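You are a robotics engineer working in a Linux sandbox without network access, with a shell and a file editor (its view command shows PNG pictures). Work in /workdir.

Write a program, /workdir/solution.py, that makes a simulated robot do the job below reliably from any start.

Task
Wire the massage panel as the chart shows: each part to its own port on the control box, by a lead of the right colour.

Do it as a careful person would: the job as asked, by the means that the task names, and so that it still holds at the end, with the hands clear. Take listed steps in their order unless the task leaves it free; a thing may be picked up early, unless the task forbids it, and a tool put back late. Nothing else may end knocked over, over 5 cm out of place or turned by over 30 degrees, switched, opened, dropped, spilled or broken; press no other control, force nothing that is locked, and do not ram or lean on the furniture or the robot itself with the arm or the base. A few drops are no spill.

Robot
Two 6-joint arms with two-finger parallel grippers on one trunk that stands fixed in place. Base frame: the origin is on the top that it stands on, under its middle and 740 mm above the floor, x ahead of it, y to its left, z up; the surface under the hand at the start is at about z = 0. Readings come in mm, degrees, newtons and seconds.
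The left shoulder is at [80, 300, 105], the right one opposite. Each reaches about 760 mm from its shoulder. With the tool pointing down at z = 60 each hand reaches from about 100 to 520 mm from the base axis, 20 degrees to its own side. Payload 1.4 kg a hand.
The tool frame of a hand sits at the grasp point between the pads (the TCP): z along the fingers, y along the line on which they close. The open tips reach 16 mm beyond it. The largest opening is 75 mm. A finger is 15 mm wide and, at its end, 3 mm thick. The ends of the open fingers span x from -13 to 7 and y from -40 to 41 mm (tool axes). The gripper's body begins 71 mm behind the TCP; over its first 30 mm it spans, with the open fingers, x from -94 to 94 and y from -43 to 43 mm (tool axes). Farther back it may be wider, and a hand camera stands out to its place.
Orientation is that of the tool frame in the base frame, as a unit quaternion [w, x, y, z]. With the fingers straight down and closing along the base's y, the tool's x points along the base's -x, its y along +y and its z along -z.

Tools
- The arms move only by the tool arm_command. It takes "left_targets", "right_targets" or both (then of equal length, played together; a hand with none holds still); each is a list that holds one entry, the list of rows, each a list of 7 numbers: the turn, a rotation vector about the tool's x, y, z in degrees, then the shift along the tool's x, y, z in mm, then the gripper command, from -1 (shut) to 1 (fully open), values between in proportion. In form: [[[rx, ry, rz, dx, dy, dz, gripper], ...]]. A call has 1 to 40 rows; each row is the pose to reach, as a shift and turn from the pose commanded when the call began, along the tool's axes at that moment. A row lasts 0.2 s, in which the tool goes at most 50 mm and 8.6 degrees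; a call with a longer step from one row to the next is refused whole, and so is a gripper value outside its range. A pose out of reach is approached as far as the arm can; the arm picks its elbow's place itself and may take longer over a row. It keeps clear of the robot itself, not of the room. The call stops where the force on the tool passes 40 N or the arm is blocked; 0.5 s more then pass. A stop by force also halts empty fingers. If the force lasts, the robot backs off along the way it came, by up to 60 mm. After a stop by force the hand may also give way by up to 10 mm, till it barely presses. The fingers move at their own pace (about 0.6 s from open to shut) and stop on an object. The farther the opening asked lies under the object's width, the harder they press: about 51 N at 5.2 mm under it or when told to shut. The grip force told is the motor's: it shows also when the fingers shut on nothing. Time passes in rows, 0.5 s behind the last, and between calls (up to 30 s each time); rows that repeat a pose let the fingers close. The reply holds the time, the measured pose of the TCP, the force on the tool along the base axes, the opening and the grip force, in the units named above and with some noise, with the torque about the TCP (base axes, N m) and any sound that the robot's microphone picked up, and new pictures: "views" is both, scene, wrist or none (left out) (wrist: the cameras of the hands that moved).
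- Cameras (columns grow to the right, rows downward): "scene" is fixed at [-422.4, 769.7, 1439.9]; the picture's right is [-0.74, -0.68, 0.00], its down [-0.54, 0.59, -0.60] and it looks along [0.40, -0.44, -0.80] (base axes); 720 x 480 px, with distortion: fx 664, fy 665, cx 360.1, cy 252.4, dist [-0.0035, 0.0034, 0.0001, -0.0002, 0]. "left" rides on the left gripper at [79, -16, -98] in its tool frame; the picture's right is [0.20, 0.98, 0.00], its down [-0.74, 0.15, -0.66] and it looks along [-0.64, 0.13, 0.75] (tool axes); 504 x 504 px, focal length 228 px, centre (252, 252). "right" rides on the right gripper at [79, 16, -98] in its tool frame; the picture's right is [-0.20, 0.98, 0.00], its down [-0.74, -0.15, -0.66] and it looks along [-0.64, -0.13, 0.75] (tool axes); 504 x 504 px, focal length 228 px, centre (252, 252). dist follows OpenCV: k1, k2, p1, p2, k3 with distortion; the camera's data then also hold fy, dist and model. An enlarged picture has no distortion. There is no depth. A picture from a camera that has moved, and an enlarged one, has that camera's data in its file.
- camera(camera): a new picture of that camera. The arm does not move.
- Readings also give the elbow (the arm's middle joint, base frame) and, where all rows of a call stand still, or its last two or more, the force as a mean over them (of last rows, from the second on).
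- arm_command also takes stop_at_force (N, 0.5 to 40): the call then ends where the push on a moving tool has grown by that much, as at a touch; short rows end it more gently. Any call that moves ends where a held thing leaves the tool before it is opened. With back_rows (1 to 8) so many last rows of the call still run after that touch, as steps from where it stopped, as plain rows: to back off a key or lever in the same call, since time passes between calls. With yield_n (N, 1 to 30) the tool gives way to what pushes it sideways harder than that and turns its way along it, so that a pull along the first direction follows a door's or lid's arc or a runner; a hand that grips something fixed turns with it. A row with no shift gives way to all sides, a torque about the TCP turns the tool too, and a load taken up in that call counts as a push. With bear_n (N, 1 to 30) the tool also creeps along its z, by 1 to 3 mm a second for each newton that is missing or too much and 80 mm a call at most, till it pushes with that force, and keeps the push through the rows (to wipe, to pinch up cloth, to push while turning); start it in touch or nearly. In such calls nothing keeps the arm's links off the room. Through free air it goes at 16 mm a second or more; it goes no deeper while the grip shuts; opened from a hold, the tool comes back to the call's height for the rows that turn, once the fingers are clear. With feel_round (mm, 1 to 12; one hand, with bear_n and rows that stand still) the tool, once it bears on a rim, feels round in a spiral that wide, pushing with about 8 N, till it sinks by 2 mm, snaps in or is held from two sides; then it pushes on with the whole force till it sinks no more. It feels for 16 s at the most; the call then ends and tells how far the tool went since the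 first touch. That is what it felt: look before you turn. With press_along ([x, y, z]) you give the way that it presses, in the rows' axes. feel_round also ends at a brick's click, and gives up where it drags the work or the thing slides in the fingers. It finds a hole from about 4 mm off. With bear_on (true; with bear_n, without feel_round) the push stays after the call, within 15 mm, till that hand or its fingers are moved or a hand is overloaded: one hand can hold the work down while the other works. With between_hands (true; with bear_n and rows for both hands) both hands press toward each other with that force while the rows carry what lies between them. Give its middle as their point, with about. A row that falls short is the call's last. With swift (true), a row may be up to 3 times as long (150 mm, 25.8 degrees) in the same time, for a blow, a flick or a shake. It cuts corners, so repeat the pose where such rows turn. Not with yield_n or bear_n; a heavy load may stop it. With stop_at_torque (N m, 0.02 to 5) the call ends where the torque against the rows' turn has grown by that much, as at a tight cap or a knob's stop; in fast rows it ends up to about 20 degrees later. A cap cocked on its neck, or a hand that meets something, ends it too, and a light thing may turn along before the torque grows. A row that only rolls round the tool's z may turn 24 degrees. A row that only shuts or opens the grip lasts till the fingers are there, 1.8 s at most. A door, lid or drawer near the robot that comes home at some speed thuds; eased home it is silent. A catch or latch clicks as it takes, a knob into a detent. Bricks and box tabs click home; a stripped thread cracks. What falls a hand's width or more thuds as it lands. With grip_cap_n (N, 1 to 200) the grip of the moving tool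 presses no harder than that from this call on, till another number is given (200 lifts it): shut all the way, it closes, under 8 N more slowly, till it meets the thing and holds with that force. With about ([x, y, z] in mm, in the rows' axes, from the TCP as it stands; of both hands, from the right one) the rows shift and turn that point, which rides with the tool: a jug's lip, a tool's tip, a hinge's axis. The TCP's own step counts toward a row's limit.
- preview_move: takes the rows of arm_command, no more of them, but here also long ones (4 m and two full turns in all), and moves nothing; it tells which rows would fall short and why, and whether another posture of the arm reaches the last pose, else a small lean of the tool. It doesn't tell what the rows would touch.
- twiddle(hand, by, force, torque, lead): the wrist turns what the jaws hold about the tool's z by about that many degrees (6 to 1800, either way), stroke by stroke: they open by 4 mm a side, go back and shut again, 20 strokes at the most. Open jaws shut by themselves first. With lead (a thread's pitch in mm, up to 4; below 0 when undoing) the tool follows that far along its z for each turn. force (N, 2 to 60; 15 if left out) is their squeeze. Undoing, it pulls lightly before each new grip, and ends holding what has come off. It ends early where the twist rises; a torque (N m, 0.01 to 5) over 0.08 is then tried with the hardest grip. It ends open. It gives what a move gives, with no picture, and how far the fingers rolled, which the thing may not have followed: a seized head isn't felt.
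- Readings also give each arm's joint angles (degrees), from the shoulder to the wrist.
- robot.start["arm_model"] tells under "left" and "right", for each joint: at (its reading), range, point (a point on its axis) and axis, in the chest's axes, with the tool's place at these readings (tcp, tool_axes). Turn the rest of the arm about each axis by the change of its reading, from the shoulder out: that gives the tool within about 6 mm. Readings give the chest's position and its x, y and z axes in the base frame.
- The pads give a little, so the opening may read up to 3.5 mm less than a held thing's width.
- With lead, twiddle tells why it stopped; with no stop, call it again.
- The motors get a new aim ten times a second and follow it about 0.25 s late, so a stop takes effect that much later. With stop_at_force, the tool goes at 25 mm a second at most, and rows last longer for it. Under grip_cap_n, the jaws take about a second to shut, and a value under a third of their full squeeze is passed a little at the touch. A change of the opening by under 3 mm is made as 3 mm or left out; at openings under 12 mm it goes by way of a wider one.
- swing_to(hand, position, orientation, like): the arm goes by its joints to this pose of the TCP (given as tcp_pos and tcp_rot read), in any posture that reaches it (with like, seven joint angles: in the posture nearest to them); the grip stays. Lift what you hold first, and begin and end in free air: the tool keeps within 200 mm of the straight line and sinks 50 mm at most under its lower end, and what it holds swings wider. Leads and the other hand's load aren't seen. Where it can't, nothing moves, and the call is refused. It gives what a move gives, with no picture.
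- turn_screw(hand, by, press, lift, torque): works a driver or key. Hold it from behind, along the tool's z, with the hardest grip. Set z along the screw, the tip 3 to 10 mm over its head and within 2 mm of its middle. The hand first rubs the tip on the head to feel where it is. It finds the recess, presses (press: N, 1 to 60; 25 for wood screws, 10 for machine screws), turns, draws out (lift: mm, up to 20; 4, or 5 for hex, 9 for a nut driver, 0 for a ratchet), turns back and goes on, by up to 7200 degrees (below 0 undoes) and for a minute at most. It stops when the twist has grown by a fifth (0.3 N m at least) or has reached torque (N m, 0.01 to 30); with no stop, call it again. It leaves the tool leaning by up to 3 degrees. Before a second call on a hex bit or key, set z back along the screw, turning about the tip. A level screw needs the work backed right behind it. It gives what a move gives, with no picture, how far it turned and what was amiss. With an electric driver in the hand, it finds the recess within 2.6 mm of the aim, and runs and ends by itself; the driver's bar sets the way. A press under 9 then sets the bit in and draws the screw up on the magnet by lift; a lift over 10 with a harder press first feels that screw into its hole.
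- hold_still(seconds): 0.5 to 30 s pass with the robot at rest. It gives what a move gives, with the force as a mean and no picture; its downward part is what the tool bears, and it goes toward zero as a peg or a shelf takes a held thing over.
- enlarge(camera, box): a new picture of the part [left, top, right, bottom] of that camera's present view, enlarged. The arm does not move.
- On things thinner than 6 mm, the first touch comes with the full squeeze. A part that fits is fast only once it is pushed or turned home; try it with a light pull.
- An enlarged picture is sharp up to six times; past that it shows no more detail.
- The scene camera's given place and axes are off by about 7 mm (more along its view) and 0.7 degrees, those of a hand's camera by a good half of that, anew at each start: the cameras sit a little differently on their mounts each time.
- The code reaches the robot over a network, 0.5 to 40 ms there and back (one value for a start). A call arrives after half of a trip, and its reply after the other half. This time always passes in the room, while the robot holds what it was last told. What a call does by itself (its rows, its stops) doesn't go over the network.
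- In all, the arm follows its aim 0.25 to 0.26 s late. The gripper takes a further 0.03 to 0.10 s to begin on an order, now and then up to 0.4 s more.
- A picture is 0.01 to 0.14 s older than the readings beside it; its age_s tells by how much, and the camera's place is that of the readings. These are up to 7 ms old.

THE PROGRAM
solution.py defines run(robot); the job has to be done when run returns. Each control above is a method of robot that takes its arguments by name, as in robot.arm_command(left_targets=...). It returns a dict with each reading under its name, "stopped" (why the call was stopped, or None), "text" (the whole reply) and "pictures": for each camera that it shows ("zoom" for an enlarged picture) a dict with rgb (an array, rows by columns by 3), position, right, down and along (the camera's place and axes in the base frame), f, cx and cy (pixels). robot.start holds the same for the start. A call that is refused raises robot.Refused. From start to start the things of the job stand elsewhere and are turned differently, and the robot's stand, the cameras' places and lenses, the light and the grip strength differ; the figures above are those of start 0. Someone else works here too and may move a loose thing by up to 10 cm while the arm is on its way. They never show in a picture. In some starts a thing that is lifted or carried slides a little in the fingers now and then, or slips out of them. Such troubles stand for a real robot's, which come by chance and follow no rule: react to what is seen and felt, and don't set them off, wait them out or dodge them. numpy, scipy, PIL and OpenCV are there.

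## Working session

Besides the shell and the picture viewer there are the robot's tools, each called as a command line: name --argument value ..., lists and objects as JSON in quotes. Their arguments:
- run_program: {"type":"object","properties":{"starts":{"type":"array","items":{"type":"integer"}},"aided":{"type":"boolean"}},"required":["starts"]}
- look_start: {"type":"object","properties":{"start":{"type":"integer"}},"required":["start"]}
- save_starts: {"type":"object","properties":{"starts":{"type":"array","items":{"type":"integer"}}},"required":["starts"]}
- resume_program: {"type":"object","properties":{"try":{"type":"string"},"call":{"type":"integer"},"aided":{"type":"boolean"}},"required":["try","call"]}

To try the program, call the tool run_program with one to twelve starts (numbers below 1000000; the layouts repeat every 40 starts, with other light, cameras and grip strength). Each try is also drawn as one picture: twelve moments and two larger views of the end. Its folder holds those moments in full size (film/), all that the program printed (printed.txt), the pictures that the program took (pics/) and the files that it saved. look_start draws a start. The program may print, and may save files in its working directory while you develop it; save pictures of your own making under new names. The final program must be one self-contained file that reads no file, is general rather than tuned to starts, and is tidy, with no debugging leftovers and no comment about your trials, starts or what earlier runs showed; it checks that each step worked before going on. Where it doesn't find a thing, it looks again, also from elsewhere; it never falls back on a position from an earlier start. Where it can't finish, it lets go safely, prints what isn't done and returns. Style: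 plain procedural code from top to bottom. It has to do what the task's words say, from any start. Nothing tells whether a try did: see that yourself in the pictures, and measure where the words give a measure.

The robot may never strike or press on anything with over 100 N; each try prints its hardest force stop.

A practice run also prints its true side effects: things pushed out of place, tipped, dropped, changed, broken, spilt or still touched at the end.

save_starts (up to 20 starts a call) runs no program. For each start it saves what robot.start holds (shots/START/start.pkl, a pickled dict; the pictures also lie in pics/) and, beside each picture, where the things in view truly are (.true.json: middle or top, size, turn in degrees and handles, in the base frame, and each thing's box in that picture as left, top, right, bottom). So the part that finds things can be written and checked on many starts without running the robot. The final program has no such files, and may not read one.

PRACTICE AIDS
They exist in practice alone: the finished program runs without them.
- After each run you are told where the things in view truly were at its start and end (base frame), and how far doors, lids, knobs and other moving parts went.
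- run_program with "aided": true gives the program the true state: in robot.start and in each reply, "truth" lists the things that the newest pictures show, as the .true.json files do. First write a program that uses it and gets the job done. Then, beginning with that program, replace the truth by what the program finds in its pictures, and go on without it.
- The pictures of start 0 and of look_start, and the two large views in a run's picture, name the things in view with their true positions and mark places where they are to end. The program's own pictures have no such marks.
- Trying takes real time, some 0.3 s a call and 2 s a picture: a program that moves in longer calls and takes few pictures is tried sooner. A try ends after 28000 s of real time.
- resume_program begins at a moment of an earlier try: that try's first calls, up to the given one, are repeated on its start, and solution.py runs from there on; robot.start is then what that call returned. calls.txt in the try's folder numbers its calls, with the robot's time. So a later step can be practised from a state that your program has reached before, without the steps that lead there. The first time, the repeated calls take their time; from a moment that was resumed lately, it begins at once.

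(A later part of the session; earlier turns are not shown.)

```bash
cd /workdir; cat src/p3*
```

```text
# ---------------------------------------------------------------- seeing plugs

# A plug's place is the middle of its body (24 mm long, 12 mm square); its axis points to the pin.
BODY_HALF, RELIEF_END = 12.0, -20.0
PINS = {"grey": (10, 2.75), "red": (10, 2.75), "yellow": (10, 2.75), "blue": (14, 1.75)}
# Body colours against the table's, as log ratios: red to blue, green to the other two.
TINTS = {"grey": (-.1, -.02), "red": (1.05, -.48), "yellow": (1.3, .48), "blue": (-1, -.08)}
GOOD_FIT = .55


def nose(colour):
    """From the middle of a plug's body to the end of its pin."""
    return BODY_HALF + PINS[colour][0]


def plug_axis(azimuth, pitch):
    a, p = np.radians(azimuth), np.radians(pitch)
    return np.stack([np.cos(p) * np.cos(a), np.cos(p) * np.sin(a), -np.sin(p)], axis=-1)


def plug_outline(colour):
    """Points on a plug's outline. Each row: along the axis, across it, in depth, outward along
    the picture of the axis, whether it is on the body's side, the outward normal, and a weight,
    which is below zero where there must be no edge."""
    tip, pin = nose(colour), PINS[colour][1]
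    rows = [(tip, u * pin, .6 * pin, 0, 0, 0, 1, 1.5) for u in (-.3, 0, .3)]
    rows += [(-10, u, -4, -2, 0, 0, -1, 1) for u in (-4, -2, 0, 2, 4)]
    rows += [(RELIEF_END, u, -2.3, 0, 0, 0, -1, 1) for u in (-1, 0, 1)]
    for side in (-1, 1):
        rows += [(s, 0, 0, 0, side, side, 0, 1) for s in np.linspace(-9, 9, 7)]
        rows += [(s, side * pin, 0, 0, 0, side, 0, 1) for s in np.linspace(15.5, tip - 2.5, 4)]
        rows += [(s, side * (5.25 + s / 7.3), 0, 0, 0, side, 0, .7) for s in (-15.5, -17, -18.5)]
        rows += [(s, side * 1.75, 0, 0, 0, side, 0, .5) for s in (-22, -25)]
        rows += [(10, side * u, 4, 2, 0, 0, 1, 1.5) for u in (3.6, 4.3)]
        rows += [(10, 0, 4, k, side, side, 0, -1.5) for k in (4, 6)]
    return np.array(rows, float).T


def plug_scores(picture, image, colour, centres, axes, slack):
    """How well each guess at a plug fits the picture: edges along its outline, and its colours."""
    def normed(v):
        return v / (np.linalg.norm(v, axis=-1, keepdims=True) + 1e-9)

    def dot(a, b):
        return (a * b).sum(axis=-1, keepdims=True)

    def look(points):
        return sample(picture, image, points)

    def place(*terms):
        return sum(np.atleast_2d(amount)[..., None] * way[:, None] for amount, way in terms)

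    sight = normed(centres - picture.camera[:3, 3])
    across = normed(np.cross(axes, sight))
    along = np.cross(sight, across)
    deep = np.cross(across, axes)
    deep *= np.where(dot(deep, along) < 0, -1, 1)
    square = np.abs(dot(normed(np.cross(UP, axes)), across)).clip(0, 1)
    half_width = 2 + 4 * (square + np.sqrt(1 - square ** 2))
    s, u, t, k, on_side, out_u, out_k, weight = plug_outline(colour)
    from_behind = (dot(sight, axes) > 0) & (out_k < 0) & (abs(u) < 3)
    t = np.where(from_behind, np.where(s == RELIEF_END, 1.75, 3.4), t)
    edge = centres[:, None] + place((s, axes), (u + on_side * half_width, across), (t, deep), (k, along))

    def contrast(step):
        return np.linalg.norm((look(edge + step) - look(edge - step)) * [1, 2.5, 2.5], axis=-1)

    sharp = (contrast(slack * place((out_u, across), (out_k, along)))
             - .6 * contrast(slack * place((out_k, across), (out_u, along)))).clip(0)
    sharp /= sharp + .2
    groups = (on_side < 0, on_side > 0, s >= 10, (s < 0) & (on_side == 0))
    weakest = np.min([sharp[:, group & (weight > 0)].mean(axis=1) for group in groups], axis=0)

    body = look(centres[:, None] + place((np.repeat([-8, -4, 0, 4, 8], 2), axes), ([-2.5, 2.5] * 5, across)))
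    relief = look(centres[:, None] + place(([-16.5, -18], axes), ([-1, -1], deep)))
    tint = np.array(TINTS[colour])
    off_colour = np.linalg.norm(body[..., 1:] - tint, axis=-1) / (.07 + .45 * np.linalg.norm(tint))
    pin = look(centres[:, None] + place(([16, 17.5, 19], axes)))
    over_relief = [np.clip(part[..., 0].mean(axis=1) - relief[..., 0].mean(axis=1), -.6, .7)
                   for part in (body, pin)]
    return (.7 * sharp @ weight / weight.sum() + .4 * weakest + .15 * sum(over_relief)
            - .3 * (np.linalg.norm(pin[:, 1:, 1:], axis=-1) - .15).clip(0, .6).mean(axis=1)
            - .25 * np.minimum(off_colour ** 2, 2).mean(axis=1) - .4 * body[..., 0].std(axis=1))


def climb(score, start, spread, rounds=12, tries=250):
    """The best parameters near `start`, by sampling ever closer around the best ones."""
    noise = np.random.default_rng(0).standard_normal((rounds, tries, len(start)))
    middle, shape = np.array(start, float), np.diag(np.array(spread, float))
    for draws in noise:
        guesses = middle + draws @ shape.T
        best = guesses[np.argsort(-score(guesses))[:tries // 8]]
        away = best - middle
        shape = np.linalg.cholesky(.8 * away.T @ away / len(best) + .2 * shape @ shape.T)
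        middle = best.mean(axis=0)
    return middle, score(middle[None])[0]


def resting_height(centres, azimuth, pitch):
    """Height of the body's middle when a plug rests there with its pin pitched down."""
    p = np.radians(pitch)
    tips = centres + 20 * plug_axis(azimuth, pitch)
    return np.maximum(ground(centres) + 6 * np.cos(p) + 9 * np.abs(np.sin(p)),
                      ground(tips) + 21 * np.sin(p) + 2.5 * np.cos(p))


def discord(earlier, centres, axes):
    """How badly guesses at a plug agree with an earlier sight of it, which tells little of depth."""
    ray, axis = unit(earlier.centre - earlier.eye), plug_axis(earlier.azimuth, earlier.pitch)
    off = centres - earlier.centre
    return (3 * np.log1p((np.cross(off, ray) ** 2).sum(axis=1) / 3.5 ** 2) + (off @ ray / 12) ** 2
            + (axes @ unit(np.cross(ray, axis)) / .06) ** 2 + ((axes - axis) ** 2).sum(axis=1) / .4 ** 2)


def fit_lying_plug(picture, image, colour, centre, azimuth, pitch, earlier=None):
    """Refine a guess. A plug most likely rests on something, lies flat and isn't seen end on."""
    eye = picture.camera[:3, 3]
    sight = (centre - eye) / (eye - centre)[2]

    def placed(x):
        return centre + x[:, :3] * [1, 1, 0] - x[:, 2:3] * sight, plug_axis(x[:, 3], x[:, 4])

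    def score(x):
        centres, axes = placed(x)
        afloat = centres[:, 2] - resting_height(centres, x[:, 3], x[:, 4])
        doubt = (np.log1p((afloat / 2) ** 2) + (np.minimum(afloat, 0) / 5) ** 2
                 + 2 - 2 * np.exp(-(x[:, 4] / 8) ** 2) + 40 * (abs(axes @ unit(sight)) - .65).clip(0)
                 + (discord(earlier, centres, axes) if earlier else ((x[:, 4] - pitch) / 15) ** 2))
        return plug_scores(picture, image, colour, centres, axes, .9) - .015 * doubt

    x, fit = climb(score, [0, 0, 0, azimuth, pitch], [1.2, 1.2, 5 if earlier else 2.4, 5, 6])
    return SimpleNamespace(colour=colour, centre=placed(x[None])[0][0], azimuth=x[3] % 360,
                           pitch=x[4], fit=fit, eye=eye)


def blurred_views(arm, picture, place):
    """The picture's features against the table's, for a coarse and for a fine fit at that place."""
    per_mm = picture.f / np.linalg.norm(picture.camera[:3, 3] - place)
    return [features(picture, max(mm * per_mm, .5)) - arm.table for mm in (1.2, .6)]


def find_again(arm, picture, earlier):
    """The best fit of a plug close to where an earlier picture showed it."""
    coarse, fine = blurred_views(arm, picture, earlier.centre)
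    shifts = np.arange(-12, 13, 1.5)
    centres = earlier.centre + np.array([(x, y, 0) for x in shifts for y in shifts])
    guesses = []
    for azimuth in earlier.azimuth + np.arange(-32, 33, 8):
        for pitch in np.clip(earlier.pitch + np.arange(-24, 25, 12), -10, 75):
            axes = np.tile(plug_axis(azimuth, pitch), (len(centres), 1))
            doubt = discord(earlier, earlier.centre[None], axes[:1])[0]
            if doubt < 12:
                scores = plug_scores(picture, coarse, earlier.colour, centres, axes, 1.6) - .01 * doubt
                guesses.append((scores.max(), centres[scores.argmax()], azimuth, pitch))
    return max((fit_lying_plug(picture, fine, earlier.colour, *guess[1:], earlier)
                for guess in sorted(guesses, key=lambda guess: -guess[0])[:4]), key=lambda plug: plug.fit)


def behind_hand(arm, picture, points):
    """Which of the points are hidden by the fingers or lie outside the picture."""
    hidden = np.zeros(picture.rgb.shape[:2], np.uint8)
    half = reading(arm, "finger_gap") / 2
    for side in (-1, 1):
        finger = [(x, side * (half + y), z) for x, y, z in (
            (7, 0, 16), (7, 3, 16), (-8, 0, 16), (-8, 3, 16), (7, 30, -45), (7, 0, -70),
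            (7, 30, -70), (-97, 0, -48), (-97, 30, -48))]
        corners = project(picture, apply(picture.tool, finger)).astype(np.int32)
        cv2.fillConvexPoly(hidden, cv2.convexHull(corners), 1)
    pixels = project(picture, points).astype(np.float32).clip(-9, 9999).reshape(-1, 1, 2)
    return cv2.remap(hidden, pixels, None, cv2.INTER_NEAREST, borderValue=1).ravel() > 0


def find_plugs(arm, picture, colour, middle, radius, pitches):
    """The plugs of a colour that lie around `middle`, found from their black strain reliefs."""
    corner = at_height(np.asarray(middle[:2]) - radius, 15.0)
    view = np.log(top_view(picture, corner, (2 * radius, 2 * radius), 1).max(axis=2).clip(0) + 8)
    disc = cv2.getStructuringElement(cv2.MORPH_ELLIPSE, (13, 13))
    view = cv2.GaussianBlur(view, (0, 0), 1.3)
    spots = cv2.morphologyEx(view, cv2.MORPH_CLOSE, disc) - view
    peaks = np.argwhere((spots == cv2.dilate(spots, np.ones((7, 7)))) & (spots > .2))
    places = corner + np.pad(peaks[np.argsort(-spots[tuple(peaks.T)])], ((0, 0), (0, 1)))
    places = places[(places[:, 0] < CHART_FOOT) | (abs(places[:, 1]) > CHART_HALF_WIDTH + 60)]
    if not len(places):
        return []
    places = places[~behind_hand(arm, picture, places)][:80]

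    coarse, fine = blurred_views(arm, picture, middle)
    azimuths, pitch, length = (a.ravel() for a in np.meshgrid(np.arange(0, 360, 7.5), pitches, [15.5, 18]))
    axes, guesses = plug_axis(azimuths, pitch), []
    for place in places:
        pixel = project(picture, place)
        floor = ground(on_level(picture, pixel, ground(place) + 8))
        centres = on_level(picture, pixel, floor + 6 + .55 * pitch[:, None]) + length[:, None] * axes
        scores = plug_scores(picture, coarse, colour, centres, axes, 1.6)
        best = scores.argmax()
        guesses.append((scores[best], centres[best], azimuths[best], pitch[best]))
    guesses = [guess for guess in sorted(guesses, key=lambda guess: -guess[0])[:8] if guess[0] > .25]
    plugs = sorted((fit_lying_plug(picture, fine, colour, *guess[1:]) for guess in guesses),
                   key=lambda plug: -plug.fit)
    return [plug for i, plug in enumerate(plugs)
            if plug.fit > GOOD_FIT and not behind_hand(arm, picture, plug.centre)[0]
            and all(span(plug.centre, better.centre) > 14 for better in plugs[:i])]


def held_axis(angle):
    """A held plug's axis in tool axes; `angle` runs from the fingers toward the camera."""
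    a = np.radians(angle)
    return np.stack([np.sin(a), 0 * a, np.cos(a)], axis=-1)


def fit_held_plug(arm, picture, colour, angle, doubt, tip_in_view=True):
    """How far the held plug's middle is ahead of the pads', and its angle, from its cross edges."""
    eye = true_mount(arm, arm.error)[:3, 3]
    image = features(picture, .3 * picture.f / np.linalg.norm(PAD - eye)) - arm.table
    angles = angle + doubt * np.linspace(-3, 3, 61)
    ahead, angles = (a.ravel() for a in np.meshgrid(np.arange(-8, 18, .2), angles))
    axes, near = held_axis(angles), held_axis(angles + 90)
    centres = PAD + ahead[:, None] * axes - .5 * near
    away = (((centres - eye) * axes).sum(axis=1) > 0)[:, None]
    onward = np.cross([0, 1, 0], unit(PAD - eye))

    def look(along, toward_eye, across, shift=0.0):
        points = centres + along * axes + toward_eye * near + shift * onward
        return sample(picture, image, apply(picture.tool, points[:, None] + np.outer(across, [0, 1, 0])))

    def step(along, toward_eye, across, shift=0.0):
        return look(along, toward_eye, across, shift + .5) - look(along, toward_eye, across, shift - .5)

    def edge(change):
        size = np.linalg.norm(change * [1, 2.5, 2.5], axis=-1)
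        return (size / (size + .25)).mean(axis=1)

    def rise(change):
        return (change[..., 0] / (abs(change[..., 0]) + .25)).mean(axis=1)

    radius, facing = PINS[colour][1], np.where(away, 1, -1)
    body = np.concatenate([look(s, 6, [-2, 2]) for s in (-9, -5, 0, 5, 9)], axis=1)
    relief = np.concatenate([look(s, 3, [0]) for s in (-15.5, -17, -18.5)], axis=1)
    tint = np.array(TINTS[colour])
    off_colour = np.linalg.norm(body[..., 1:] - tint, axis=-1) / (.12 + .6 * np.linalg.norm(tint))
    tip = step(nose(colour) - .3, .5 * radius * facing, np.array([-.35, 0, .35]) * radius)
    fit = (.7 * edge(tip) * tip_in_view
           + .5 * edge(step(10, 4 * facing, [-3.7, 3.7], 2))
           + .5 * edge(np.where(away[..., None], step(10, 4, [-2, 0, 2], 2), step(12, radius, [-1, 0, 1])))
           - .5 * edge(look(10, 4, [-2, 0, 2], 1) - look(7, 4, [-2, 0, 2], 1))
           + rise(np.where(away[..., None], step(-12, 3.6, [-1, 0, 1]), step(-10, 4, [-1, 0, 1], -2)))
           - .6 * rise(step(RELIEF_END + .3, np.where(away, 1.75, 2.5), [-.6, 0, .6]))
           + .5 * np.clip(np.median(body[..., 0], axis=1) - relief[..., 0].max(axis=1), -1, .7)
           - .5 * np.minimum(off_colour ** 2, 2).mean(axis=1))
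    best = np.argmax(fit - .04 * ((angles - angle) / doubt) ** 2)
    return SimpleNamespace(colour=colour, angle=angles[best], ahead=ahead[best], fit=fit[best],
                           tip=centres[best] + nose(colour) * axes[best])


def holding(arm):
    return 8.5 < reading(arm, "finger_gap") < 17


def see_held_plug(arm, angle, doubt, tip_in_view=True):
    """Measure how the plug sits in the fingers, given a likely angle and the doubt about it."""
    if not holding(arm):
        raise RuntimeError("the plug is not in the fingers")
    picture = take_picture(arm, apply(tool_now(arm), PAD + 5 * held_axis(angle)), 3.6)
    held = fit_held_plug(arm, picture, arm.held.colour, angle, doubt, tip_in_view)
    if held.fit < 1.2 or not -2 < held.ahead < 14:
        raise RuntimeError("the plug sits badly in the fingers")
    arm.held = held
```

```bash
cd /workdir; cat src/p4.py; cat src/dbg.py
```

```text
# ---------------------------------------------------------------- planning

def spare(job, arm, point, azimuth, tilt, room=8):
    """True if the arm can stand there, and a little higher, with room around the hand."""
    T = hand_pose(point, azimuth, tilt)
    higher = hand_pose(point + 18 * UP, azimuth, tilt)
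    return min(reach(arm, T), reach(arm, higher)) > 2 and clearance(job, T) > room


def grip_point(plug):
    return plug.centre - 7 * plug_axis(plug.azimuth, plug.pitch)


def fingers_fit(T, gap):
    """True if the fingertips, opened to `gap`, come down on neither the panel nor its parts."""
    tips = apply(T, [(x, side * (gap / 2 + y), z) for side in (-1, 1)
                     for x, y, z in ((-8, 3, 16), (5, 3, 16), (-14, 6, 4), (7, 6, 4))])
    return (tips[:, 2] - ground(tips, 1.5)).min() > -4


def plan_pick(job, arm, plug):
    """The handiest azimuth, tilt and opening with which the arm can take a plug, or None."""
    liked, point = max(-15, plug.pitch - 62), grip_point(plug)
    options = sorted((2 * abs(swing) + abs(tilt - liked) + 2 * (OPEN_GAP - gap), plug.azimuth + swing, tilt, gap)
                     for swing in (0, 10, -10, 20, -20) for tilt in range(-25, 35, 5)
                     for gap in (OPEN_GAP, NARROW_GAP)
                     if -68 < tilt - plug.pitch < 14 and (gap == OPEN_GAP or swing == 0))
    return next((SimpleNamespace(cost=cost, azimuth=azimuth, tilt=tilt, gap=gap)
                 for cost, azimuth, tilt, gap in options if spare(job, arm, point + 2 * UP, azimuth, tilt)
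                 and fingers_fit(hand_pose(point, azimuth, tilt), gap)), None)


def view_blocked(job, arm, socket, azimuth):
    """True if a seated plug would stand between the camera and the socket."""
    sight = heading(azimuth + 8 * arm.side)[:2]
    others = [np.subtract(other, socket) for other in job.seated]
    return any(0 < other @ sight < 50 and abs(other @ [sight[1], -sight[0]]) < 11 for other in others)


def plan_insertion(job, arm, socket, liked, tilts=range(17, 42, 4)):
    """An azimuth close to `liked`, and a tilt, at which the arm can plug into a socket, or None."""
    options = sorted((abs(swing) + 3 * abs(tilt - tilts[0]) + 45 * view_blocked(job, arm, socket, liked + swing),
                      liked + swing, tilt) for swing in range(-170, 180, 10) for tilt in tilts)
    return next((SimpleNamespace(cost=cost, azimuth=azimuth, tilt=tilt) for cost, azimuth, tilt in options
                 if spare(job, arm, at_height(socket, SOCKET_TOP + 16), azimuth, tilt, 15)), None)


def plan_wall(job, arm, tilt, near, azimuth, anchor=None):
    """A place on a motor's side, and the way toward it, at which to stand a plug upright; or None.

    It should be close to `near`, take little turning from `azimuth`, and lie within the lead's
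    reach of its seated end, if it has one.
    """
    options = []
    for motor in MOTORS:
        plugged = any(span(motor, socket) < 1 for socket in job.seated)
        for inward in range(0, 360, 15):
            point = motor - MOTOR_RADIUS * heading(inward)
            cost = span(point, near) + .5 * abs(twist(arm, point, inward) - twist(arm, point, azimuth)) + 150 * plugged
            if anchor is None:
                options.append((cost, point, inward))
            elif span(point, anchor) < 190:
                options.append((cost + .5 * abs(wrap(inward - azimuth_of(point[:2] - anchor))), point, inward))
    return next(((point, inward) for _, point, inward in sorted(options, key=lambda option: option[0])
                 if spare(job, arm, point + 6 * heading(inward) + 12 * UP, inward, tilt)
                 and spare(job, arm, point - 28 * heading(inward) + 10 * UP, inward, max(tilt, 30))), None)


def plan_second_end(job, plug, anchor, socket):
    """Which arm brings the free end of a lead from `anchor` to the socket, and how; or None."""
    plans = []
    for arm in job.arms:
        grip = plan_pick(job, arm, plug)
        fitting = grip and plan_insertion(job, arm, socket, azimuth_of(np.subtract(socket, anchor)))
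        wall = fitting and plan_wall(job, arm, fitting.tilt, socket, grip.azimuth, anchor)
        if wall:
            plans.append(SimpleNamespace(arm=arm, wall=wall, azimuth=fitting.azimuth, tilt=fitting.tilt,
                                         cost=.5 * fitting.cost + grip.cost + .3 * span(wall[0], socket)))
    return min(plans, key=lambda plan: plan.cost, default=None)


def crosses_lead(job, start, end):
    """True if the way between two places, seen from above, cuts a lead that is in at both ends."""
    def left_of(a, b, point):
        return wrap(azimuth_of(np.subtract(point, a)) - azimuth_of(np.subtract(b, a))) > 0

    return any(left_of(start, end, a) != left_of(start, end, b) and left_of(a, b, start) != left_of(a, b, end)
               for _, a, b in WIRING.values() if a in job.seated and b in job.seated)


def plan_first_end(job, arm, lead):
    """To which side of the box the arm lays a lead out, and how it plugs it into its port; or None."""
    plans = []
    for side in (-1, 1):
        spot = at_height((-10, lead.port[1] + 215 * side), 15)
        free_end = SimpleNamespace(centre=spot + 10 * UP, azimuth=90 * side, pitch=40)
        then = plan_second_end(job, free_end, lead.port, lead.socket)
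        fitting = then and plan_insertion(job, arm, lead.port, -90 * side)
        if fitting:
            cost = (fitting.cost + then.cost + .3 * span(spot, lead.socket) + max(span(spot, base_of(arm)) - 640, 0)
                    + 150 * crosses_lead(job, spot[:2], lead.port))
            plans.append(SimpleNamespace(arm=arm, azimuth=fitting.azimuth, tilt=fitting.tilt, cost=cost, spot=spot))
    return min(plans, key=lambda plan: plan.cost, default=None)


# ---------------------------------------------------------------- looking for plugs

def look_at(job, place, distance, azimuth=None):
    """Bring the nearest arm's camera over a place, as steeply as it can, and return that arm."""
    arm = min(job.arms, key=lambda arm: span(base_of(arm), place))
    take_turn(job, arm)
    if azimuth is None:
        azimuth = azimuth_of(base_of(arm) - place)
    if abs(reading(arm, "finger_gap") - OPEN_GAP) > 4:
        set_gap(arm, OPEN_GAP)
    stances = [viewing(arm, place, distance, azimuth, tilt) for tilt in range(-20, 45, 5)]
    travel(arm, next((s for s in stances if reach(arm, hand_pose(*s)) > 2), stances[6]))
    return arm


def look_for(job, colour, place, radius, pitches, azimuth=None):
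    """The loose plugs of a colour around a place, except those that have fooled the hand twice."""
    arm = look_at(job, place, 280, azimuth)
    plugs = find_plugs(arm, take_picture(arm, place, 210 / radius), colour, place, radius, pitches)
    return [plug for plug in plugs if all(span(plug.centre, socket) > 30 for socket in job.seated)
            and sum(span(plug.centre, missed) < 10 for missed in job.missed) < 2]


def find_loose_lead(job, lead, plans):
    """Search the table for a plug of the lead's colour; return it with the arm that can take it."""
    side = min(plans, key=lambda plan: plan.cost).arm.side
    rows = (.5, -.5, 1, -1) if lead.colour == "yellow" else (1, -1, .4, -.4)
    places = [(-170, 290 * row * side) for row in rows]
    places.sort(key=lambda place: place[1] * USUAL_SIDE.get(lead.colour, 0) < 0)
    places += [(x, y * side) for x in (60, -280) for y in (330, -330, 110, -110)]
    for place in lead.lost_at[-1:] + places:
        options = []
        for plug in look_for(job, lead.colour, at_height(place, 6), 150, (0, 20)):
            for arm in job.arms:
                grip = plan_pick(job, arm, plug)
                cost = next((plan.cost for plan in plans if plan.arm is arm), 1000)
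                if grip and all(span(plug.centre, spot) > 90 for spot in job.abandoned):
                    options.append((cost + grip.cost + .5 * abs(plug.centre[1]) - 100 * plug.fit, arm, plug))
        if options:
            return min(options, key=lambda option: option[0])[1:]
    raise RuntimeError(f"no {lead.colour} lead is in reach")


def find_free_end(job, lead, anchor):
    """Look from several sides for the plug that points away from the lead's seated end."""
    outward = azimuth_of(lead.spot[:2] - anchor)
    for swing in np.sign(wrap(180 - outward)) * np.array([50, 0, -40]):
        plugs = look_for(job, lead.colour, lead.spot, 100, (5, 25, 50), outward + swing)
        for plug in sorted(plugs, key=lambda plug: span(plug.centre, lead.spot) - 200 * plug.fit):
            askew = abs(wrap(plug.azimuth - azimuth_of(plug.centre[:2] - anchor)))
            if span(plug.centre, anchor) < 265 and (askew < 50 or lead.colour != "grey"):
                return plug
    raise RuntimeError("the free end is not to be seen")


def check_sockets(job):
    """Forget the seated plugs whose sockets show empty from two sides."""
    suspects = list(job.seated)
    for azimuth in (180, 130):
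        if suspects:
            picture = take_picture(look_at(job, SOCKET_TOP * UP, 300, azimuth))
            holes = find_holes(picture, (0, 0), (280, 360))
            suspects = [socket for socket in suspects if any(span(socket, hole) < 7 for hole in holes)]
            note('check',len(holes),suspects)
    for socket in suspects:
        del job.seated[socket]


# ---------------------------------------------------------------- handling a plug

def pick(job, arm, sighted):
    """Look at the plug from close by, take it by its body and lift it a little."""
    take_turn(job, arm)
    job.missed.append(sighted.centre)
    plug, height = sighted, SAFE_HEIGHT
    grip = plan_pick(job, arm, plug)
    for _ in range(3):
        travel(arm, (grip_point(plug) - 10 * heading(grip.azimuth) + 40 * UP, grip.azimuth, grip.tilt), height)
        before, plug = plug, find_again(arm, take_picture(arm, plug.centre, 2.5), sighted)
        grip, height = plan_pick(job, arm, plug), 0
        note('pick',plug,grip)
        if plug.fit < GOOD_FIT or not grip:
            raise RuntimeError("the plug can't be taken where it was seen")
        if span(before.centre, plug.centre) < 8 and abs(wrap(before.azimuth - plug.azimuth)) < 15:
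            break
    point, azimuth, tilt = grip_point(plug), grip.azimuth, grip.tilt
    if abs(reading(arm, "finger_gap") - grip.gap) > 3:
        set_gap(arm, grip.gap)
    glide(arm, (point + 25 * UP, azimuth, tilt))
    settle(arm, hand_pose(point + 13 * UP, azimuth, tilt), 1)
    move(arm, hand_pose(point - 2.5 * UP, azimuth, tilt), step=3, stop_at_force=26)
    point[2] = stance(arm)[0][2] + 1.2
    note('  probe',stance(arm)[0]-grip_point(plug),reading(arm,'wrist_force'))
    move(arm, hand_pose(point, azimuth, tilt))
    squeeze(arm)
    note('  gap',reading(arm,'finger_gap'),reading(arm,'finger_force'))
    if not holding(arm):
        raise RuntimeError("the fingers missed the plug")
    angle = 90 - plug.pitch + tilt
    arm.held = SimpleNamespace(colour=plug.colour, angle=angle, tip=PAD + 30 * held_axis(angle))
    glide(arm, (point + 40 * UP - 15 * heading(azimuth), azimuth, tilt), step=15)
    see_held_plug(arm, angle, 6)
    job.missed.pop()


def carry(arm, goal, landing):
    """Lift a whole lead, take it round the panel's front, land its far end and draw it out to `goal`."""
    here, azimuth, _ = stance(arm)
    above = landing + 65 * heading(goal[1])
    route = [(at_height((here[0], np.sign(here[1]) * max(abs(here[1]), 200)), CARRY_HEIGHT), azimuth, 15)]
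    if abs(here[1]) < 100:
        route.insert(0, (at_height(here, CARRY_HEIGHT), azimuth, 15))
    if here[1] * above[1] < 0:
        route += [(at_height((-200, 170 * np.sign(y)), CARRY_HEIGHT), goal[1], 15) for y in (here[1], above[1])]
    glide(arm, (here + 40 * UP, azimuth, 15), *route, (at_height(above, CARRY_HEIGHT), goal[1], 15), step=25)
    peek(arm,above)
    arc = [(at_height(goal[0] + share * (above - goal[0]), height), *goal[1:])
           for share, height in ((.95, 215), (.55, 200), (.25, 160), (.05, 110))]
    glide(arm, *arc, goal, step=16)
    peek(arm,above)


def swing_over(arm, goal, anchor):
    """Take a lead's free end to a stance, as high over the other leads as its length allows."""
    start, route = stance(arm), []
    for share in np.linspace(0, 1, 8):
        point, azimuth, tilt = between(arm, start, goal, share)
        dome = 50 + np.sqrt(max(205 ** 2 - span(point, anchor) ** 2, 0))
        height = min(dome, SAFE_HEIGHT, point[2] + 1.2 * span(start[0], goal[0]))
        route.append((at_height(point, max(point[2], height)), azimuth, tilt))
    glide(arm, *route, goal, step=22)


def before_wall(arm, plan, height=0):
    """The stance in which the held plug's pin points at the wall from just in front of it."""
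    point, azimuth = plan.wall
    return stance_for(point - 7 * heading(azimuth) + (height - 15) * UP, azimuth, plan.tilt, arm.held.tip)


def stand_upright(arm, plan):
    """Draw the pin up a wall under a light grip, pushing on till the plug has swung upright."""
    (point, azimuth), tilt = plan.wall, plan.tilt
    inward = heading(azimuth)
    see_held_plug(arm, arm.held.angle, 8)
    start = before_wall(arm, plan)
    glide(arm, before_wall(arm, plan, 30), start, step=15)
    squeeze(arm, 3)
    move(arm, hand_pose(start[0] + 13 * inward, azimuth, tilt), step=5)
    push, lean = 2.0, 20.0
    for _ in range(7):
        height = (arm.held.ahead + nose(arm.held.colour)) * np.cos(np.radians(lean / 2)) - 9
        move(arm, hand_pose(point + push * inward + height * UP, azimuth, tilt), step=3)
        note('  push',push,stance(arm)[0]-point,reading(arm,'wrist_force'),reading(arm,'finger_force'))
        see_held_plug(arm, tilt + lean / 2, 10, False)
        lean = arm.held.angle - tilt
        if lean < 5:
            break
        push += min(.3 * lean + .5, 7)
    squeeze(arm)
    away = point - 16 * inward + height * UP
    move(arm, hand_pose(away, azimuth, tilt), hand_pose(away + 35 * UP, azimuth, tilt), step=10)
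    see_held_plug(arm, arm.held.angle, 5)


def insert(arm, socket, azimuth, tilt):
    """Set the pin down by the socket, hop it into the hole as the camera shows, and push it home."""
    def tip_at(point):
        return hand_pose(point, azimuth, tilt, arm.held.tip)

    aim = socket - 7.5 * heading(azimuth) - 4.5 * UP
    settle(arm, tip_at(aim + 12 * UP), 1.5)
    see_held_plug(arm, arm.held.angle, 4)
    if abs(arm.held.angle + 2 - tilt) > 8:
        return False
    for hop in range(7):
        move(arm, tip_at(aim + 11 * UP - 5 * heading(azimuth + 30)), tip_at(aim + 8 * UP), tip_at(aim), step=2.5)
        picture = take_picture(arm, socket, 3.6)
        tip = apply(picture.tool, arm.held.tip)
        miss = find_ring(picture, socket) - on_level(picture, project(picture, tip), SOCKET_TOP)
        note('  hop',hop,'aim',aim-socket,'tip',tip-socket,'miss',miss[:2],reading(arm,'wrist_force'))
        if hop == 0:
            floor = tip[2]
            aim[2] = floor - 4.5
        elif floor - tip[2] > 1.2 or np.linalg.norm(miss) < .6 + .15 * hop:
            send_rows(arm, [[0] * 6] * 8, bear_n=27, press_along=held_axis(tilt).tolist())
            forget_aim(arm)
            note('  feel',apply(tool_now(arm),arm.held.tip)-socket,reading(arm,'wrist_force'),[l[:90] for l in arm.reply['text'].split('\n') if not l.startswith(('left','right','chest','t:'))])
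            return "snap" in arm.reply["text"]
        move(arm, tip_at(aim + 11 * UP), step=4)
        aim += miss * (.8 if hop else 1)
    return False


def let_go(arm):
    """Open the fingers and draw them straight up along the lead."""
    set_gap(arm, 23)
    arm.held = None
    point, azimuth, tilt = stance(arm)
    glide(arm, (point + 40 * UP, azimuth, tilt), step=12)
    glide(arm, (at_height(point, max(point[2] + 40, SAFE_HEIGHT)), azimuth, tilt), step=20)


def plug_in(job, plan, socket, anchor=None):
    """Stand the held plug upright and seat it. A lead with no seated end is laid out on the way."""
    arm, place = plan.arm, at_height(socket, SOCKET_TOP)
    for _ in range(4):
        if arm.held.angle > plan.tilt + 8:
            if anchor:
                swing_over(arm, before_wall(arm, plan, 50), anchor)
            else:
                travel(arm, before_wall(arm, plan, 50), LOW_HEIGHT, 22)
            stand_upright(arm, plan)
        fitting = plan_insertion(job, arm, socket, plan.azimuth, arm.held.angle + np.array([2, 4, 0, 6]))
        note(' fitting',fitting)
        if not fitting:
            break
        beside = place + 14 * UP - 7.5 * heading(fitting.azimuth)
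        goal = stance_for(beside, fitting.azimuth, fitting.tilt, arm.held.tip)
        if span(stance(arm)[0], place) < 20:
            travel(arm, goal, 0, 5)
        elif anchor:
            swing_over(arm, goal, anchor)
        else:
            carry(arm, goal, place + 1.15 * (plan.spot - place))
        if insert(arm, place, fitting.azimuth, fitting.tilt):
            job.seated[socket] = SimpleNamespace(arm=arm, stance=stance(arm), held=arm.held)
            let_go(arm)
            peek(arm,place)
            return
        point, azimuth, tilt = stance(arm)
        glide(arm, (point + 18 * UP, azimuth, tilt), step=5)
        see_held_plug(arm, arm.held.angle, 6)
    raise RuntimeError("the plug did not go in")


def unplug(job, socket):
    """Take a seated plug as it was let go, pull it out, and return the arm that holds it."""
    arm, (point, azimuth, tilt) = job.seated[socket].arm, job.seated[socket].stance
    take_turn(job, arm)
    set_gap(arm, OPEN_GAP)
    travel(arm, (point + 35 * UP, azimuth, tilt), step=22)
    settle(arm, hand_pose(point + 2 * UP, azimuth, tilt), 1)
    squeeze(arm)
    if not holding(arm):
        raise RuntimeError("the fingers missed the seated plug")
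    arm.held = job.seated.pop(socket).held
    glide(arm, (point + 35 * UP, azimuth, tilt), step=4)
    see_held_plug(arm, arm.held.angle, 6)
    return arm


def lay_down(job, arm, lead):
    """Put the held plug on the table: out from its seated end, or where both arms can reach it."""
    anchor = next((end for end in (lead.port, lead.socket) if end in job.seated), None)
    tilt = max(-15, arm.held.angle - 90)
    if anchor:
        place, azimuth = lead.spot, azimuth_of(lead.spot[:2] - anchor)
    else:
        place, azimuth = at_height((-225, 110 * arm.side), 0), 180 + 30 * arm.side
    drop = (np.linalg.norm(arm.held.tip - PAD) + 1) * np.cos(np.radians(arm.held.angle - tilt))
    goal = at_height(place, ground(place, 30) + max(10, drop + 4)), azimuth, tilt
    if anchor:
        swing_over(arm, goal, anchor)
    else:
        carry(arm, goal, place - 250 * heading(azimuth))
    lead.lost_at.append(place)
    let_go(arm)


# ---------------------------------------------------------------- the job

def first_end(job, lead, anchor=None):
    """Plug a lead into its port, with its other end laid out beside the box.

    The lead comes from the table, or out of the socket `anchor`. An arm that can take it but
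    can't plug it in puts it down for the other.
    """
    plans = [plan for plan in (plan_first_end(job, arm, lead) for arm in job.arms) if plan]
    note('plans',[(p.arm.name,p) for p in plans])
    if not plans:
        raise RuntimeError("the port is out of reach")
    if anchor:
        arm = unplug(job, anchor)
    else:
        arm, plug = find_loose_lead(job, lead, plans)
        pick(job, arm, plug)
    plan = next((plan for plan in plans if plan.arm is arm), None)
    if plan:
        plan.wall = plan_wall(job, arm, plan.tilt, *stance(arm)[:2])
    if plan and plan.wall:
        note('wall',plan.wall)
        lead.spot, lead.setbacks = plan.spot, 0
        plug_in(job, plan, lead.port)
    else:
        lay_down(job, arm, lead)


def second_end(job, lead, anchor):
    """Plug in the free end of a lead whose other end is in the socket `anchor`."""
    socket = lead.socket if anchor == lead.port else lead.port
    lead.setbacks += 1
    plug = find_free_end(job, lead, anchor)
    plan = plan_second_end(job, plug, anchor, socket)
    note('free',plug,plan and plan.arm.name,plan)
    if not plan:
        raise RuntimeError("the free end is out of reach")
    pick(job, plan.arm, plug)
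    plug_in(job, plan, socket, anchor)
    check_sockets(job)


def recover(job, lead):
    """After a setback, put down what is held and bring the hand up, open and empty."""
    arm = job.busy
    try:
        if arm.held and reading(arm, "finger_gap") > 1.5:
            squeeze(arm)
            lay_down(job, arm, lead)
            return
    except (RuntimeError, arm.robot.Refused) as trouble:
        print(f"{lead.name}: {trouble}.")
    lead.lost_at.append(stance(arm)[0])
    let_go(arm)


def connect(job, lead):
    """Work on a lead till both its ends are seated, or the attempts are used up."""
    for _ in range(12):
        seated = [end for end in (lead.port, lead.socket) if end in job.seated]
        if len(seated) == 2:
            return
        checkpoint(job,lead.name,len(seated))
        try:
            if seated and lead.setbacks < 3:
                second_end(job, lead, seated[0])
            else:
                first_end(job, lead, *seated)
        except (RuntimeError, job.busy.robot.Refused) as trouble:
            print(f"{lead.name}: {trouble}.")
            note('TROUBLE',trouble)
            peek(job.busy,stance(job.busy)[0])
            recover(job, lead)


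def unwired(job):
    return [lead for lead in job.leads if lead.port not in job.seated or lead.socket not in job.seated]


def wire(job):
    for _ in range(2):
        for lead in unwired(job):
            job.abandoned = [other.spot for other in unwired(job) if other is not lead and other.port in job.seated]
            connect(job, lead)
    park(job.busy)


def run(robot):
    arms = [new_arm(robot, name) for name in ("left", "right")]
    leads = [SimpleNamespace(name=name, colour=colour, port=port, socket=socket, spot=None, setbacks=0, lost_at=[])
             for name, (colour, port, socket) in WIRING.items()]
    job = SimpleNamespace(arms=arms, busy=arms[1], leads=leads, seated={}, missed=[], abandoned=[])
    try:
        if not find_panel(job):
            raise RuntimeError("the panel was not found")
        job.arms = [arm for arm in arms if calibrate(job, arm)]
        wire(job)
    except (RuntimeError, robot.Refused) as trouble:
        print(f"Stopped: {trouble}.")
    left = [lead.name for lead in unwired(job)]
    print(f"Not wired: {', '.join(left)}." if left else "All seven parts are wired.")


# ---- development only
import pickle, sys, copy
np.set_printoptions(precision=1, suppress=True, linewidth=170, legacy='1.25')
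LOG=[]; TRUTH=[None]; CALLS=[0]; ROBOT=[None]
class Spy:
    def __init__(s,r): s.r=r; s.start=r.start; s.Refused=r.Refused; ROBOT[0]=s
    def __getattr__(s,n):
        f=getattr(s.r,n)
        def g(**k):
            o=f(**k); CALLS[0]+=1
            if o.get('pictures'): TRUTH[0]=o.get('truth')
            if o.get('stopped'): note('STOP',o['stopped'])
            if 'heard' in o['text'] and 'feel_round' not in k: note([l for l in o['text'].split('\n') if 'heard' in l])
            return o
        return g
NOTES=open('notes.txt','w')
def fmt(a):
    if isinstance(a,SimpleNamespace): return '{'+' '.join(f'{k}={fmt(v)}' for k,v in vars(a).items() if k not in('picture','arm','colour','tip','eye'))+'}'
    if isinstance(a,(list,tuple)): return '['+' '.join(fmt(v) for v in a)+']'
    if isinstance(a,np.ndarray): return '('+' '.join('%.1f'%v for v in a.ravel())+')'
    if isinstance(a,(float,np.floating)): return '%.2f'%a if abs(a)<1.5 else '%.1f'%a
    return str(a)
TROUBLES=[0]
class Enough(Exception): pass
def note(*a):
    print(CALLS[0],*map(fmt,a),file=NOTES,flush=True); TROUBLES[0]+=a[0]=='TROUBLE' if isinstance(a[0],str) else 0
_tp=take_picture
def take_picture(arm,*a,**k):
    p=_tp(arm,*a,**k); q=SimpleNamespace(**{x:y for x,y in vars(p).items() if x!='rgb'})
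    q.truth=[t for t in TRUTH[0] or [] if 'plug' in t['name']]; q.error=arm.error.copy(); q.arm=arm.name; q.mount=arm.mount; q.table=arm.table; q.call=CALLS[0]; q.gap=reading(arm,'finger_gap')
    q.tag=sys._getframe(1).f_code.co_name; q.by=sys._getframe(2).f_code.co_name; LOG.append(q); pickle.dump(LOG,open('log.pkl','wb'))
    return p
_sh=fit_held_plug
def fit_held_plug(arm,picture,colour,angle,*a):
    h=_sh(arm,picture,colour,angle,*a); c=h.tip-nose(colour)*held_axis(h.angle); LOG[-1].held=(colour,angle,c,h.angle); LOG[-1].args=a; LOG[-1].by=sys._getframe(2).f_code.co_name; pickle.dump(LOG,open('log.pkl','wb'))
    C=np.mean([a.error[6:9] for a in JOB[0].arms],0)*[1,1,0]; P=apply(picture.tool,c)
    t=[t for t in LOG[-1].truth if np.linalg.norm(t['centre']+C-P)<25]
    note('  held',h,'tilt %.1f'%np.degrees(np.arccos(-(picture.tool[:3,:3]@held_axis(h.angle))[2])),[x.get('tilt') for x in t]); return h
_fp=find_plugs
def find_plugs(arm,picture,colour,middle,radius,pitch):
    o=_fp(arm,picture,colour,middle,radius,pitch); LOG[-1].found=(colour,middle,radius,pitch,o); pickle.dump(LOG,open('log.pkl','wb')); note(' look',arm.name,middle,o); return o
_fa=find_again
def find_again(arm,picture,earlier):
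    o=_fa(arm,picture,earlier); LOG[-1].found=(earlier.colour,earlier,0,0,[o]); pickle.dump(LOG,open('log.pkl','wb')); return o
JOB=[None]; PEEK=[]
def peek(arm,P):
    if not PEEKING: return
    if not PEEK: PEEK.append(ROBOT[0].camera(camera='scene')['pictures']['scene'])
    s=PEEK[0]; d=np.array([0,P[1]*.6,110])-arm.error[6:9]-s['position']; z=d@s['along']; u=s['cx']+s['f']*(d@s['right'])/z; v=s['cy']+s['f']*(d@s['down'])/z; h=260*s['f']/z
    ROBOT[0].enlarge(camera='scene',box=[int(max(0,u-h*1.3)),int(max(0,v-h)),int(min(720,u+h*1.3)),int(min(480,v+h))]); SCENES.append(CALLS[0]); pickle.dump(SCENES,open('scenes.pkl','wb'))
SCENES=[]
def checkpoint(job,*name):
    JOB[0]=job; note('=====',*name,'t',job.busy.reply['t'])
    every=list({id(a):a for a in job.arms+[job.busy]}.values())
    for a in every: a.robot=None; a.reply={k:v for k,v in a.reply.items() if k not in('pictures','truth')}; a.lens=dict(a.lens)
    pickle.dump(job,open(f'job{CALLS[0]}.pkl','wb'))
    for a in every: a.robot=ROBOT[0]
    if TROUBLES[0]>=LIMIT: raise Enough
_run=run
def run(robot):
    try: run2(robot)
    except Enough: print('enough')
def run2(robot):
    robot=Spy(robot)
    if not RESUME: return _run(robot)
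    job=pickle.load(open(f'/workdir/runs/{RESUME[0]}/job{RESUME[1]}.pkl','rb')); CALLS[0]=RESUME[1]
    for a in job.arms+[job.busy]: a.robot=robot
    wire(job); print([l.name for l in unwired(job)])
```

```bash
cd /workdir; cat src/n.sh src/v.py src/w.py src/off.py; ls runs | tail -20; ls runs/024_start2
```

```text
#!/bin/bash
# n.sh RUN [from to]: short notes
awk -v a=${2:-0} -v b=${3:-99999} '$1>=a && $1<=b' /workdir/runs/$1/notes.txt | grep -v ' ring \| push \| plans \| probe \| fitting \|held {' | sed 's/centre=//g; s/azimuth/az/g; s/the \(left\|right\) tool//; s/stopped in row//' | cut -c1-200
exec(open('/workdir/src/off.py').read())
# v.py RUN from to cols size [tags]  |  v.py RUN scene from to cols size
run=sys.argv[1]; ims=[]
if sys.argv[2]=='scene':
    a,b,cols,size=map(int,sys.argv[3:7]); S=pickle.load(open(f'/workdir/runs/{run}/scenes.pkl','rb'))
    for c,f in zip(S,files(run)[1][-len(S):]):
        if a<=c<=b:
            im=cv2.imread(f); im=(255*(im/255.)**.8).astype('u1'); im=cv2.resize(im,(size,int(size*.77)),interpolation=cv2.INTER_AREA); cv2.putText(im,str(c),(4,18),0,.6,(0,255,255),2); ims.append(im)
else:
    a,b,cols,size=map(int,sys.argv[2:6])
    for p in load(run):
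        if not a<=p.call<=b or (sys.argv[6:] and p.tag not in sys.argv[6:]): continue
        im=bgr(p)
        if hasattr(p,'held'): draw(im,p,p.held[0],apply(p.tool,p.held[2]),p.tool[:3,:3]@held_axis(p.held[3]))
        if hasattr(p,'found'):
            for q in p.found[4]: draw(im,p,p.found[0],q.centre,plug_axis(q.azimuth,q.pitch))
        im=cv2.resize(im,(size,size),interpolation=cv2.INTER_AREA); cv2.putText(im,f'{p.call} {p.by[:9]}',(4,16),0,.5,(0,255,255),1); ims.append(im)
while len(ims)%cols: ims.append(0*ims[0])
cv2.imwrite('/workdir/pics/m.png',np.vstack([np.hstack(ims[i:i+cols]) for i in range(0,len(ims),cols)]))
exec(open('/workdir/src/off.py').read())
# w.py cols size RUN:call,call ...
cols,size=map(int,sys.argv[1:3]); ims=[]
for spec in sys.argv[3:]:
    run,calls=spec.split(':'); run=glob.glob(f'/workdir/runs/{run}')[0].split('/')[-1]; calls=list(map(int,calls.split(',')))
    for p in load(run):
        if p.call not in calls: continue
        im=bgr(p)
        if hasattr(p,'held'): draw(im,p,p.held[0],apply(p.tool,p.held[2]),p.tool[:3,:3]@held_axis(p.held[3]))
        if hasattr(p,'found'):
            for q in p.found[4]: draw(im,p,p.found[0],q.centre,plug_axis(q.azimuth,q.pitch))
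        im=cv2.resize(im,(size,size),interpolation=cv2.INTER_AREA); cv2.putText(im,f'{run[4:]} {p.call}',(4,16),0,.5,(0,255,255),1); ims.append(im)
while len(ims)%cols: ims.append(0*ims[0])
cv2.imwrite('/workdir/pics/m.png',np.vstack([np.hstack(ims[i:i+cols]) for i in range(0,len(ims),cols)]))
import sys,glob,pickle,os
sys.path.insert(0,'/workdir/dev')
from mont import mont
for _f in ('p1','p2','p3','p4'):
    if os.path.exists(f'/workdir/src/{_f}.py'): exec(compile(open(f'/workdir/src/{_f}.py').read(),_f,'exec'))
def note(*a): pass
np.set_printoptions(precision=2, suppress=True, linewidth=170)
def files(run):
    import json
    fs=sorted((f for f in glob.glob(f'/workdir/runs/{run}/pics/*.png') if '/000_' not in f),key=lambda f:int(f.split('/')[-1].split('_')[0]))
    scene=[f for f in fs if 'scene' in f or cv2.imread(f).shape[:2]!=(504,504)]
    return [f for f in fs if f not in scene],[f for f in scene if 'zoom' in f]
def load(run):
    L=pickle.load(open(f'/workdir/runs/{run}/log.pkl','rb')); fs=files(run)[0][-len(L):]
    assert len(fs)==len(L),(len(fs),len(L))
    for p,f in zip(L,fs): p.file=f
    return L
def px(p):
    p.rgb=cv2.imread(p.file)[...,::-1].astype('f4'); return p
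def bgr(p): return np.ascontiguousarray((255*(px(p).rgb[...,::-1]/255)**.8).astype('u1'))
def fake(p): return SimpleNamespace(name=p.arm,reply={p.arm+'_finger_gap':p.gap},table=getattr(p,'table',None),mount=p.mount,error=p.error)
def draw(im,p,colour,c,axis,col=(0,255,0)):
    n=unit(np.cross(axis,c-p.camera[:3,3])); r=PINS[colour][1]; t=nose(colour)
    h=[(t,r*.6),(t-2,r),(12,r),(12,6),(-12,6),(-12,3.6),(-20,2.5)]
    P=[c+s*axis+u*n for s,u in h]+[c+s*axis-u*n for s,u in h[::-1]]
    cv2.polylines(im,[(project(p,np.array(P))*16).astype('i4')],True,col,1,cv2.LINE_AA,4)
011_start14
012_start14
013_start14
014_start14
015_start14
016_start14
017_start14
018_start19
018_start2
019_start14
020_start14
021_start14
022_start14
023_start14
023_start2
023_start3
024_start14
024_start19
024_start2
024_start3
calls.txt
film
film.png
job104.pkl
job113.pkl
job124.pkl
job43.pkl
job93.pkl
log.pkl
notes.txt
pics
printed.txt
scenes.pkl
solution.py
```

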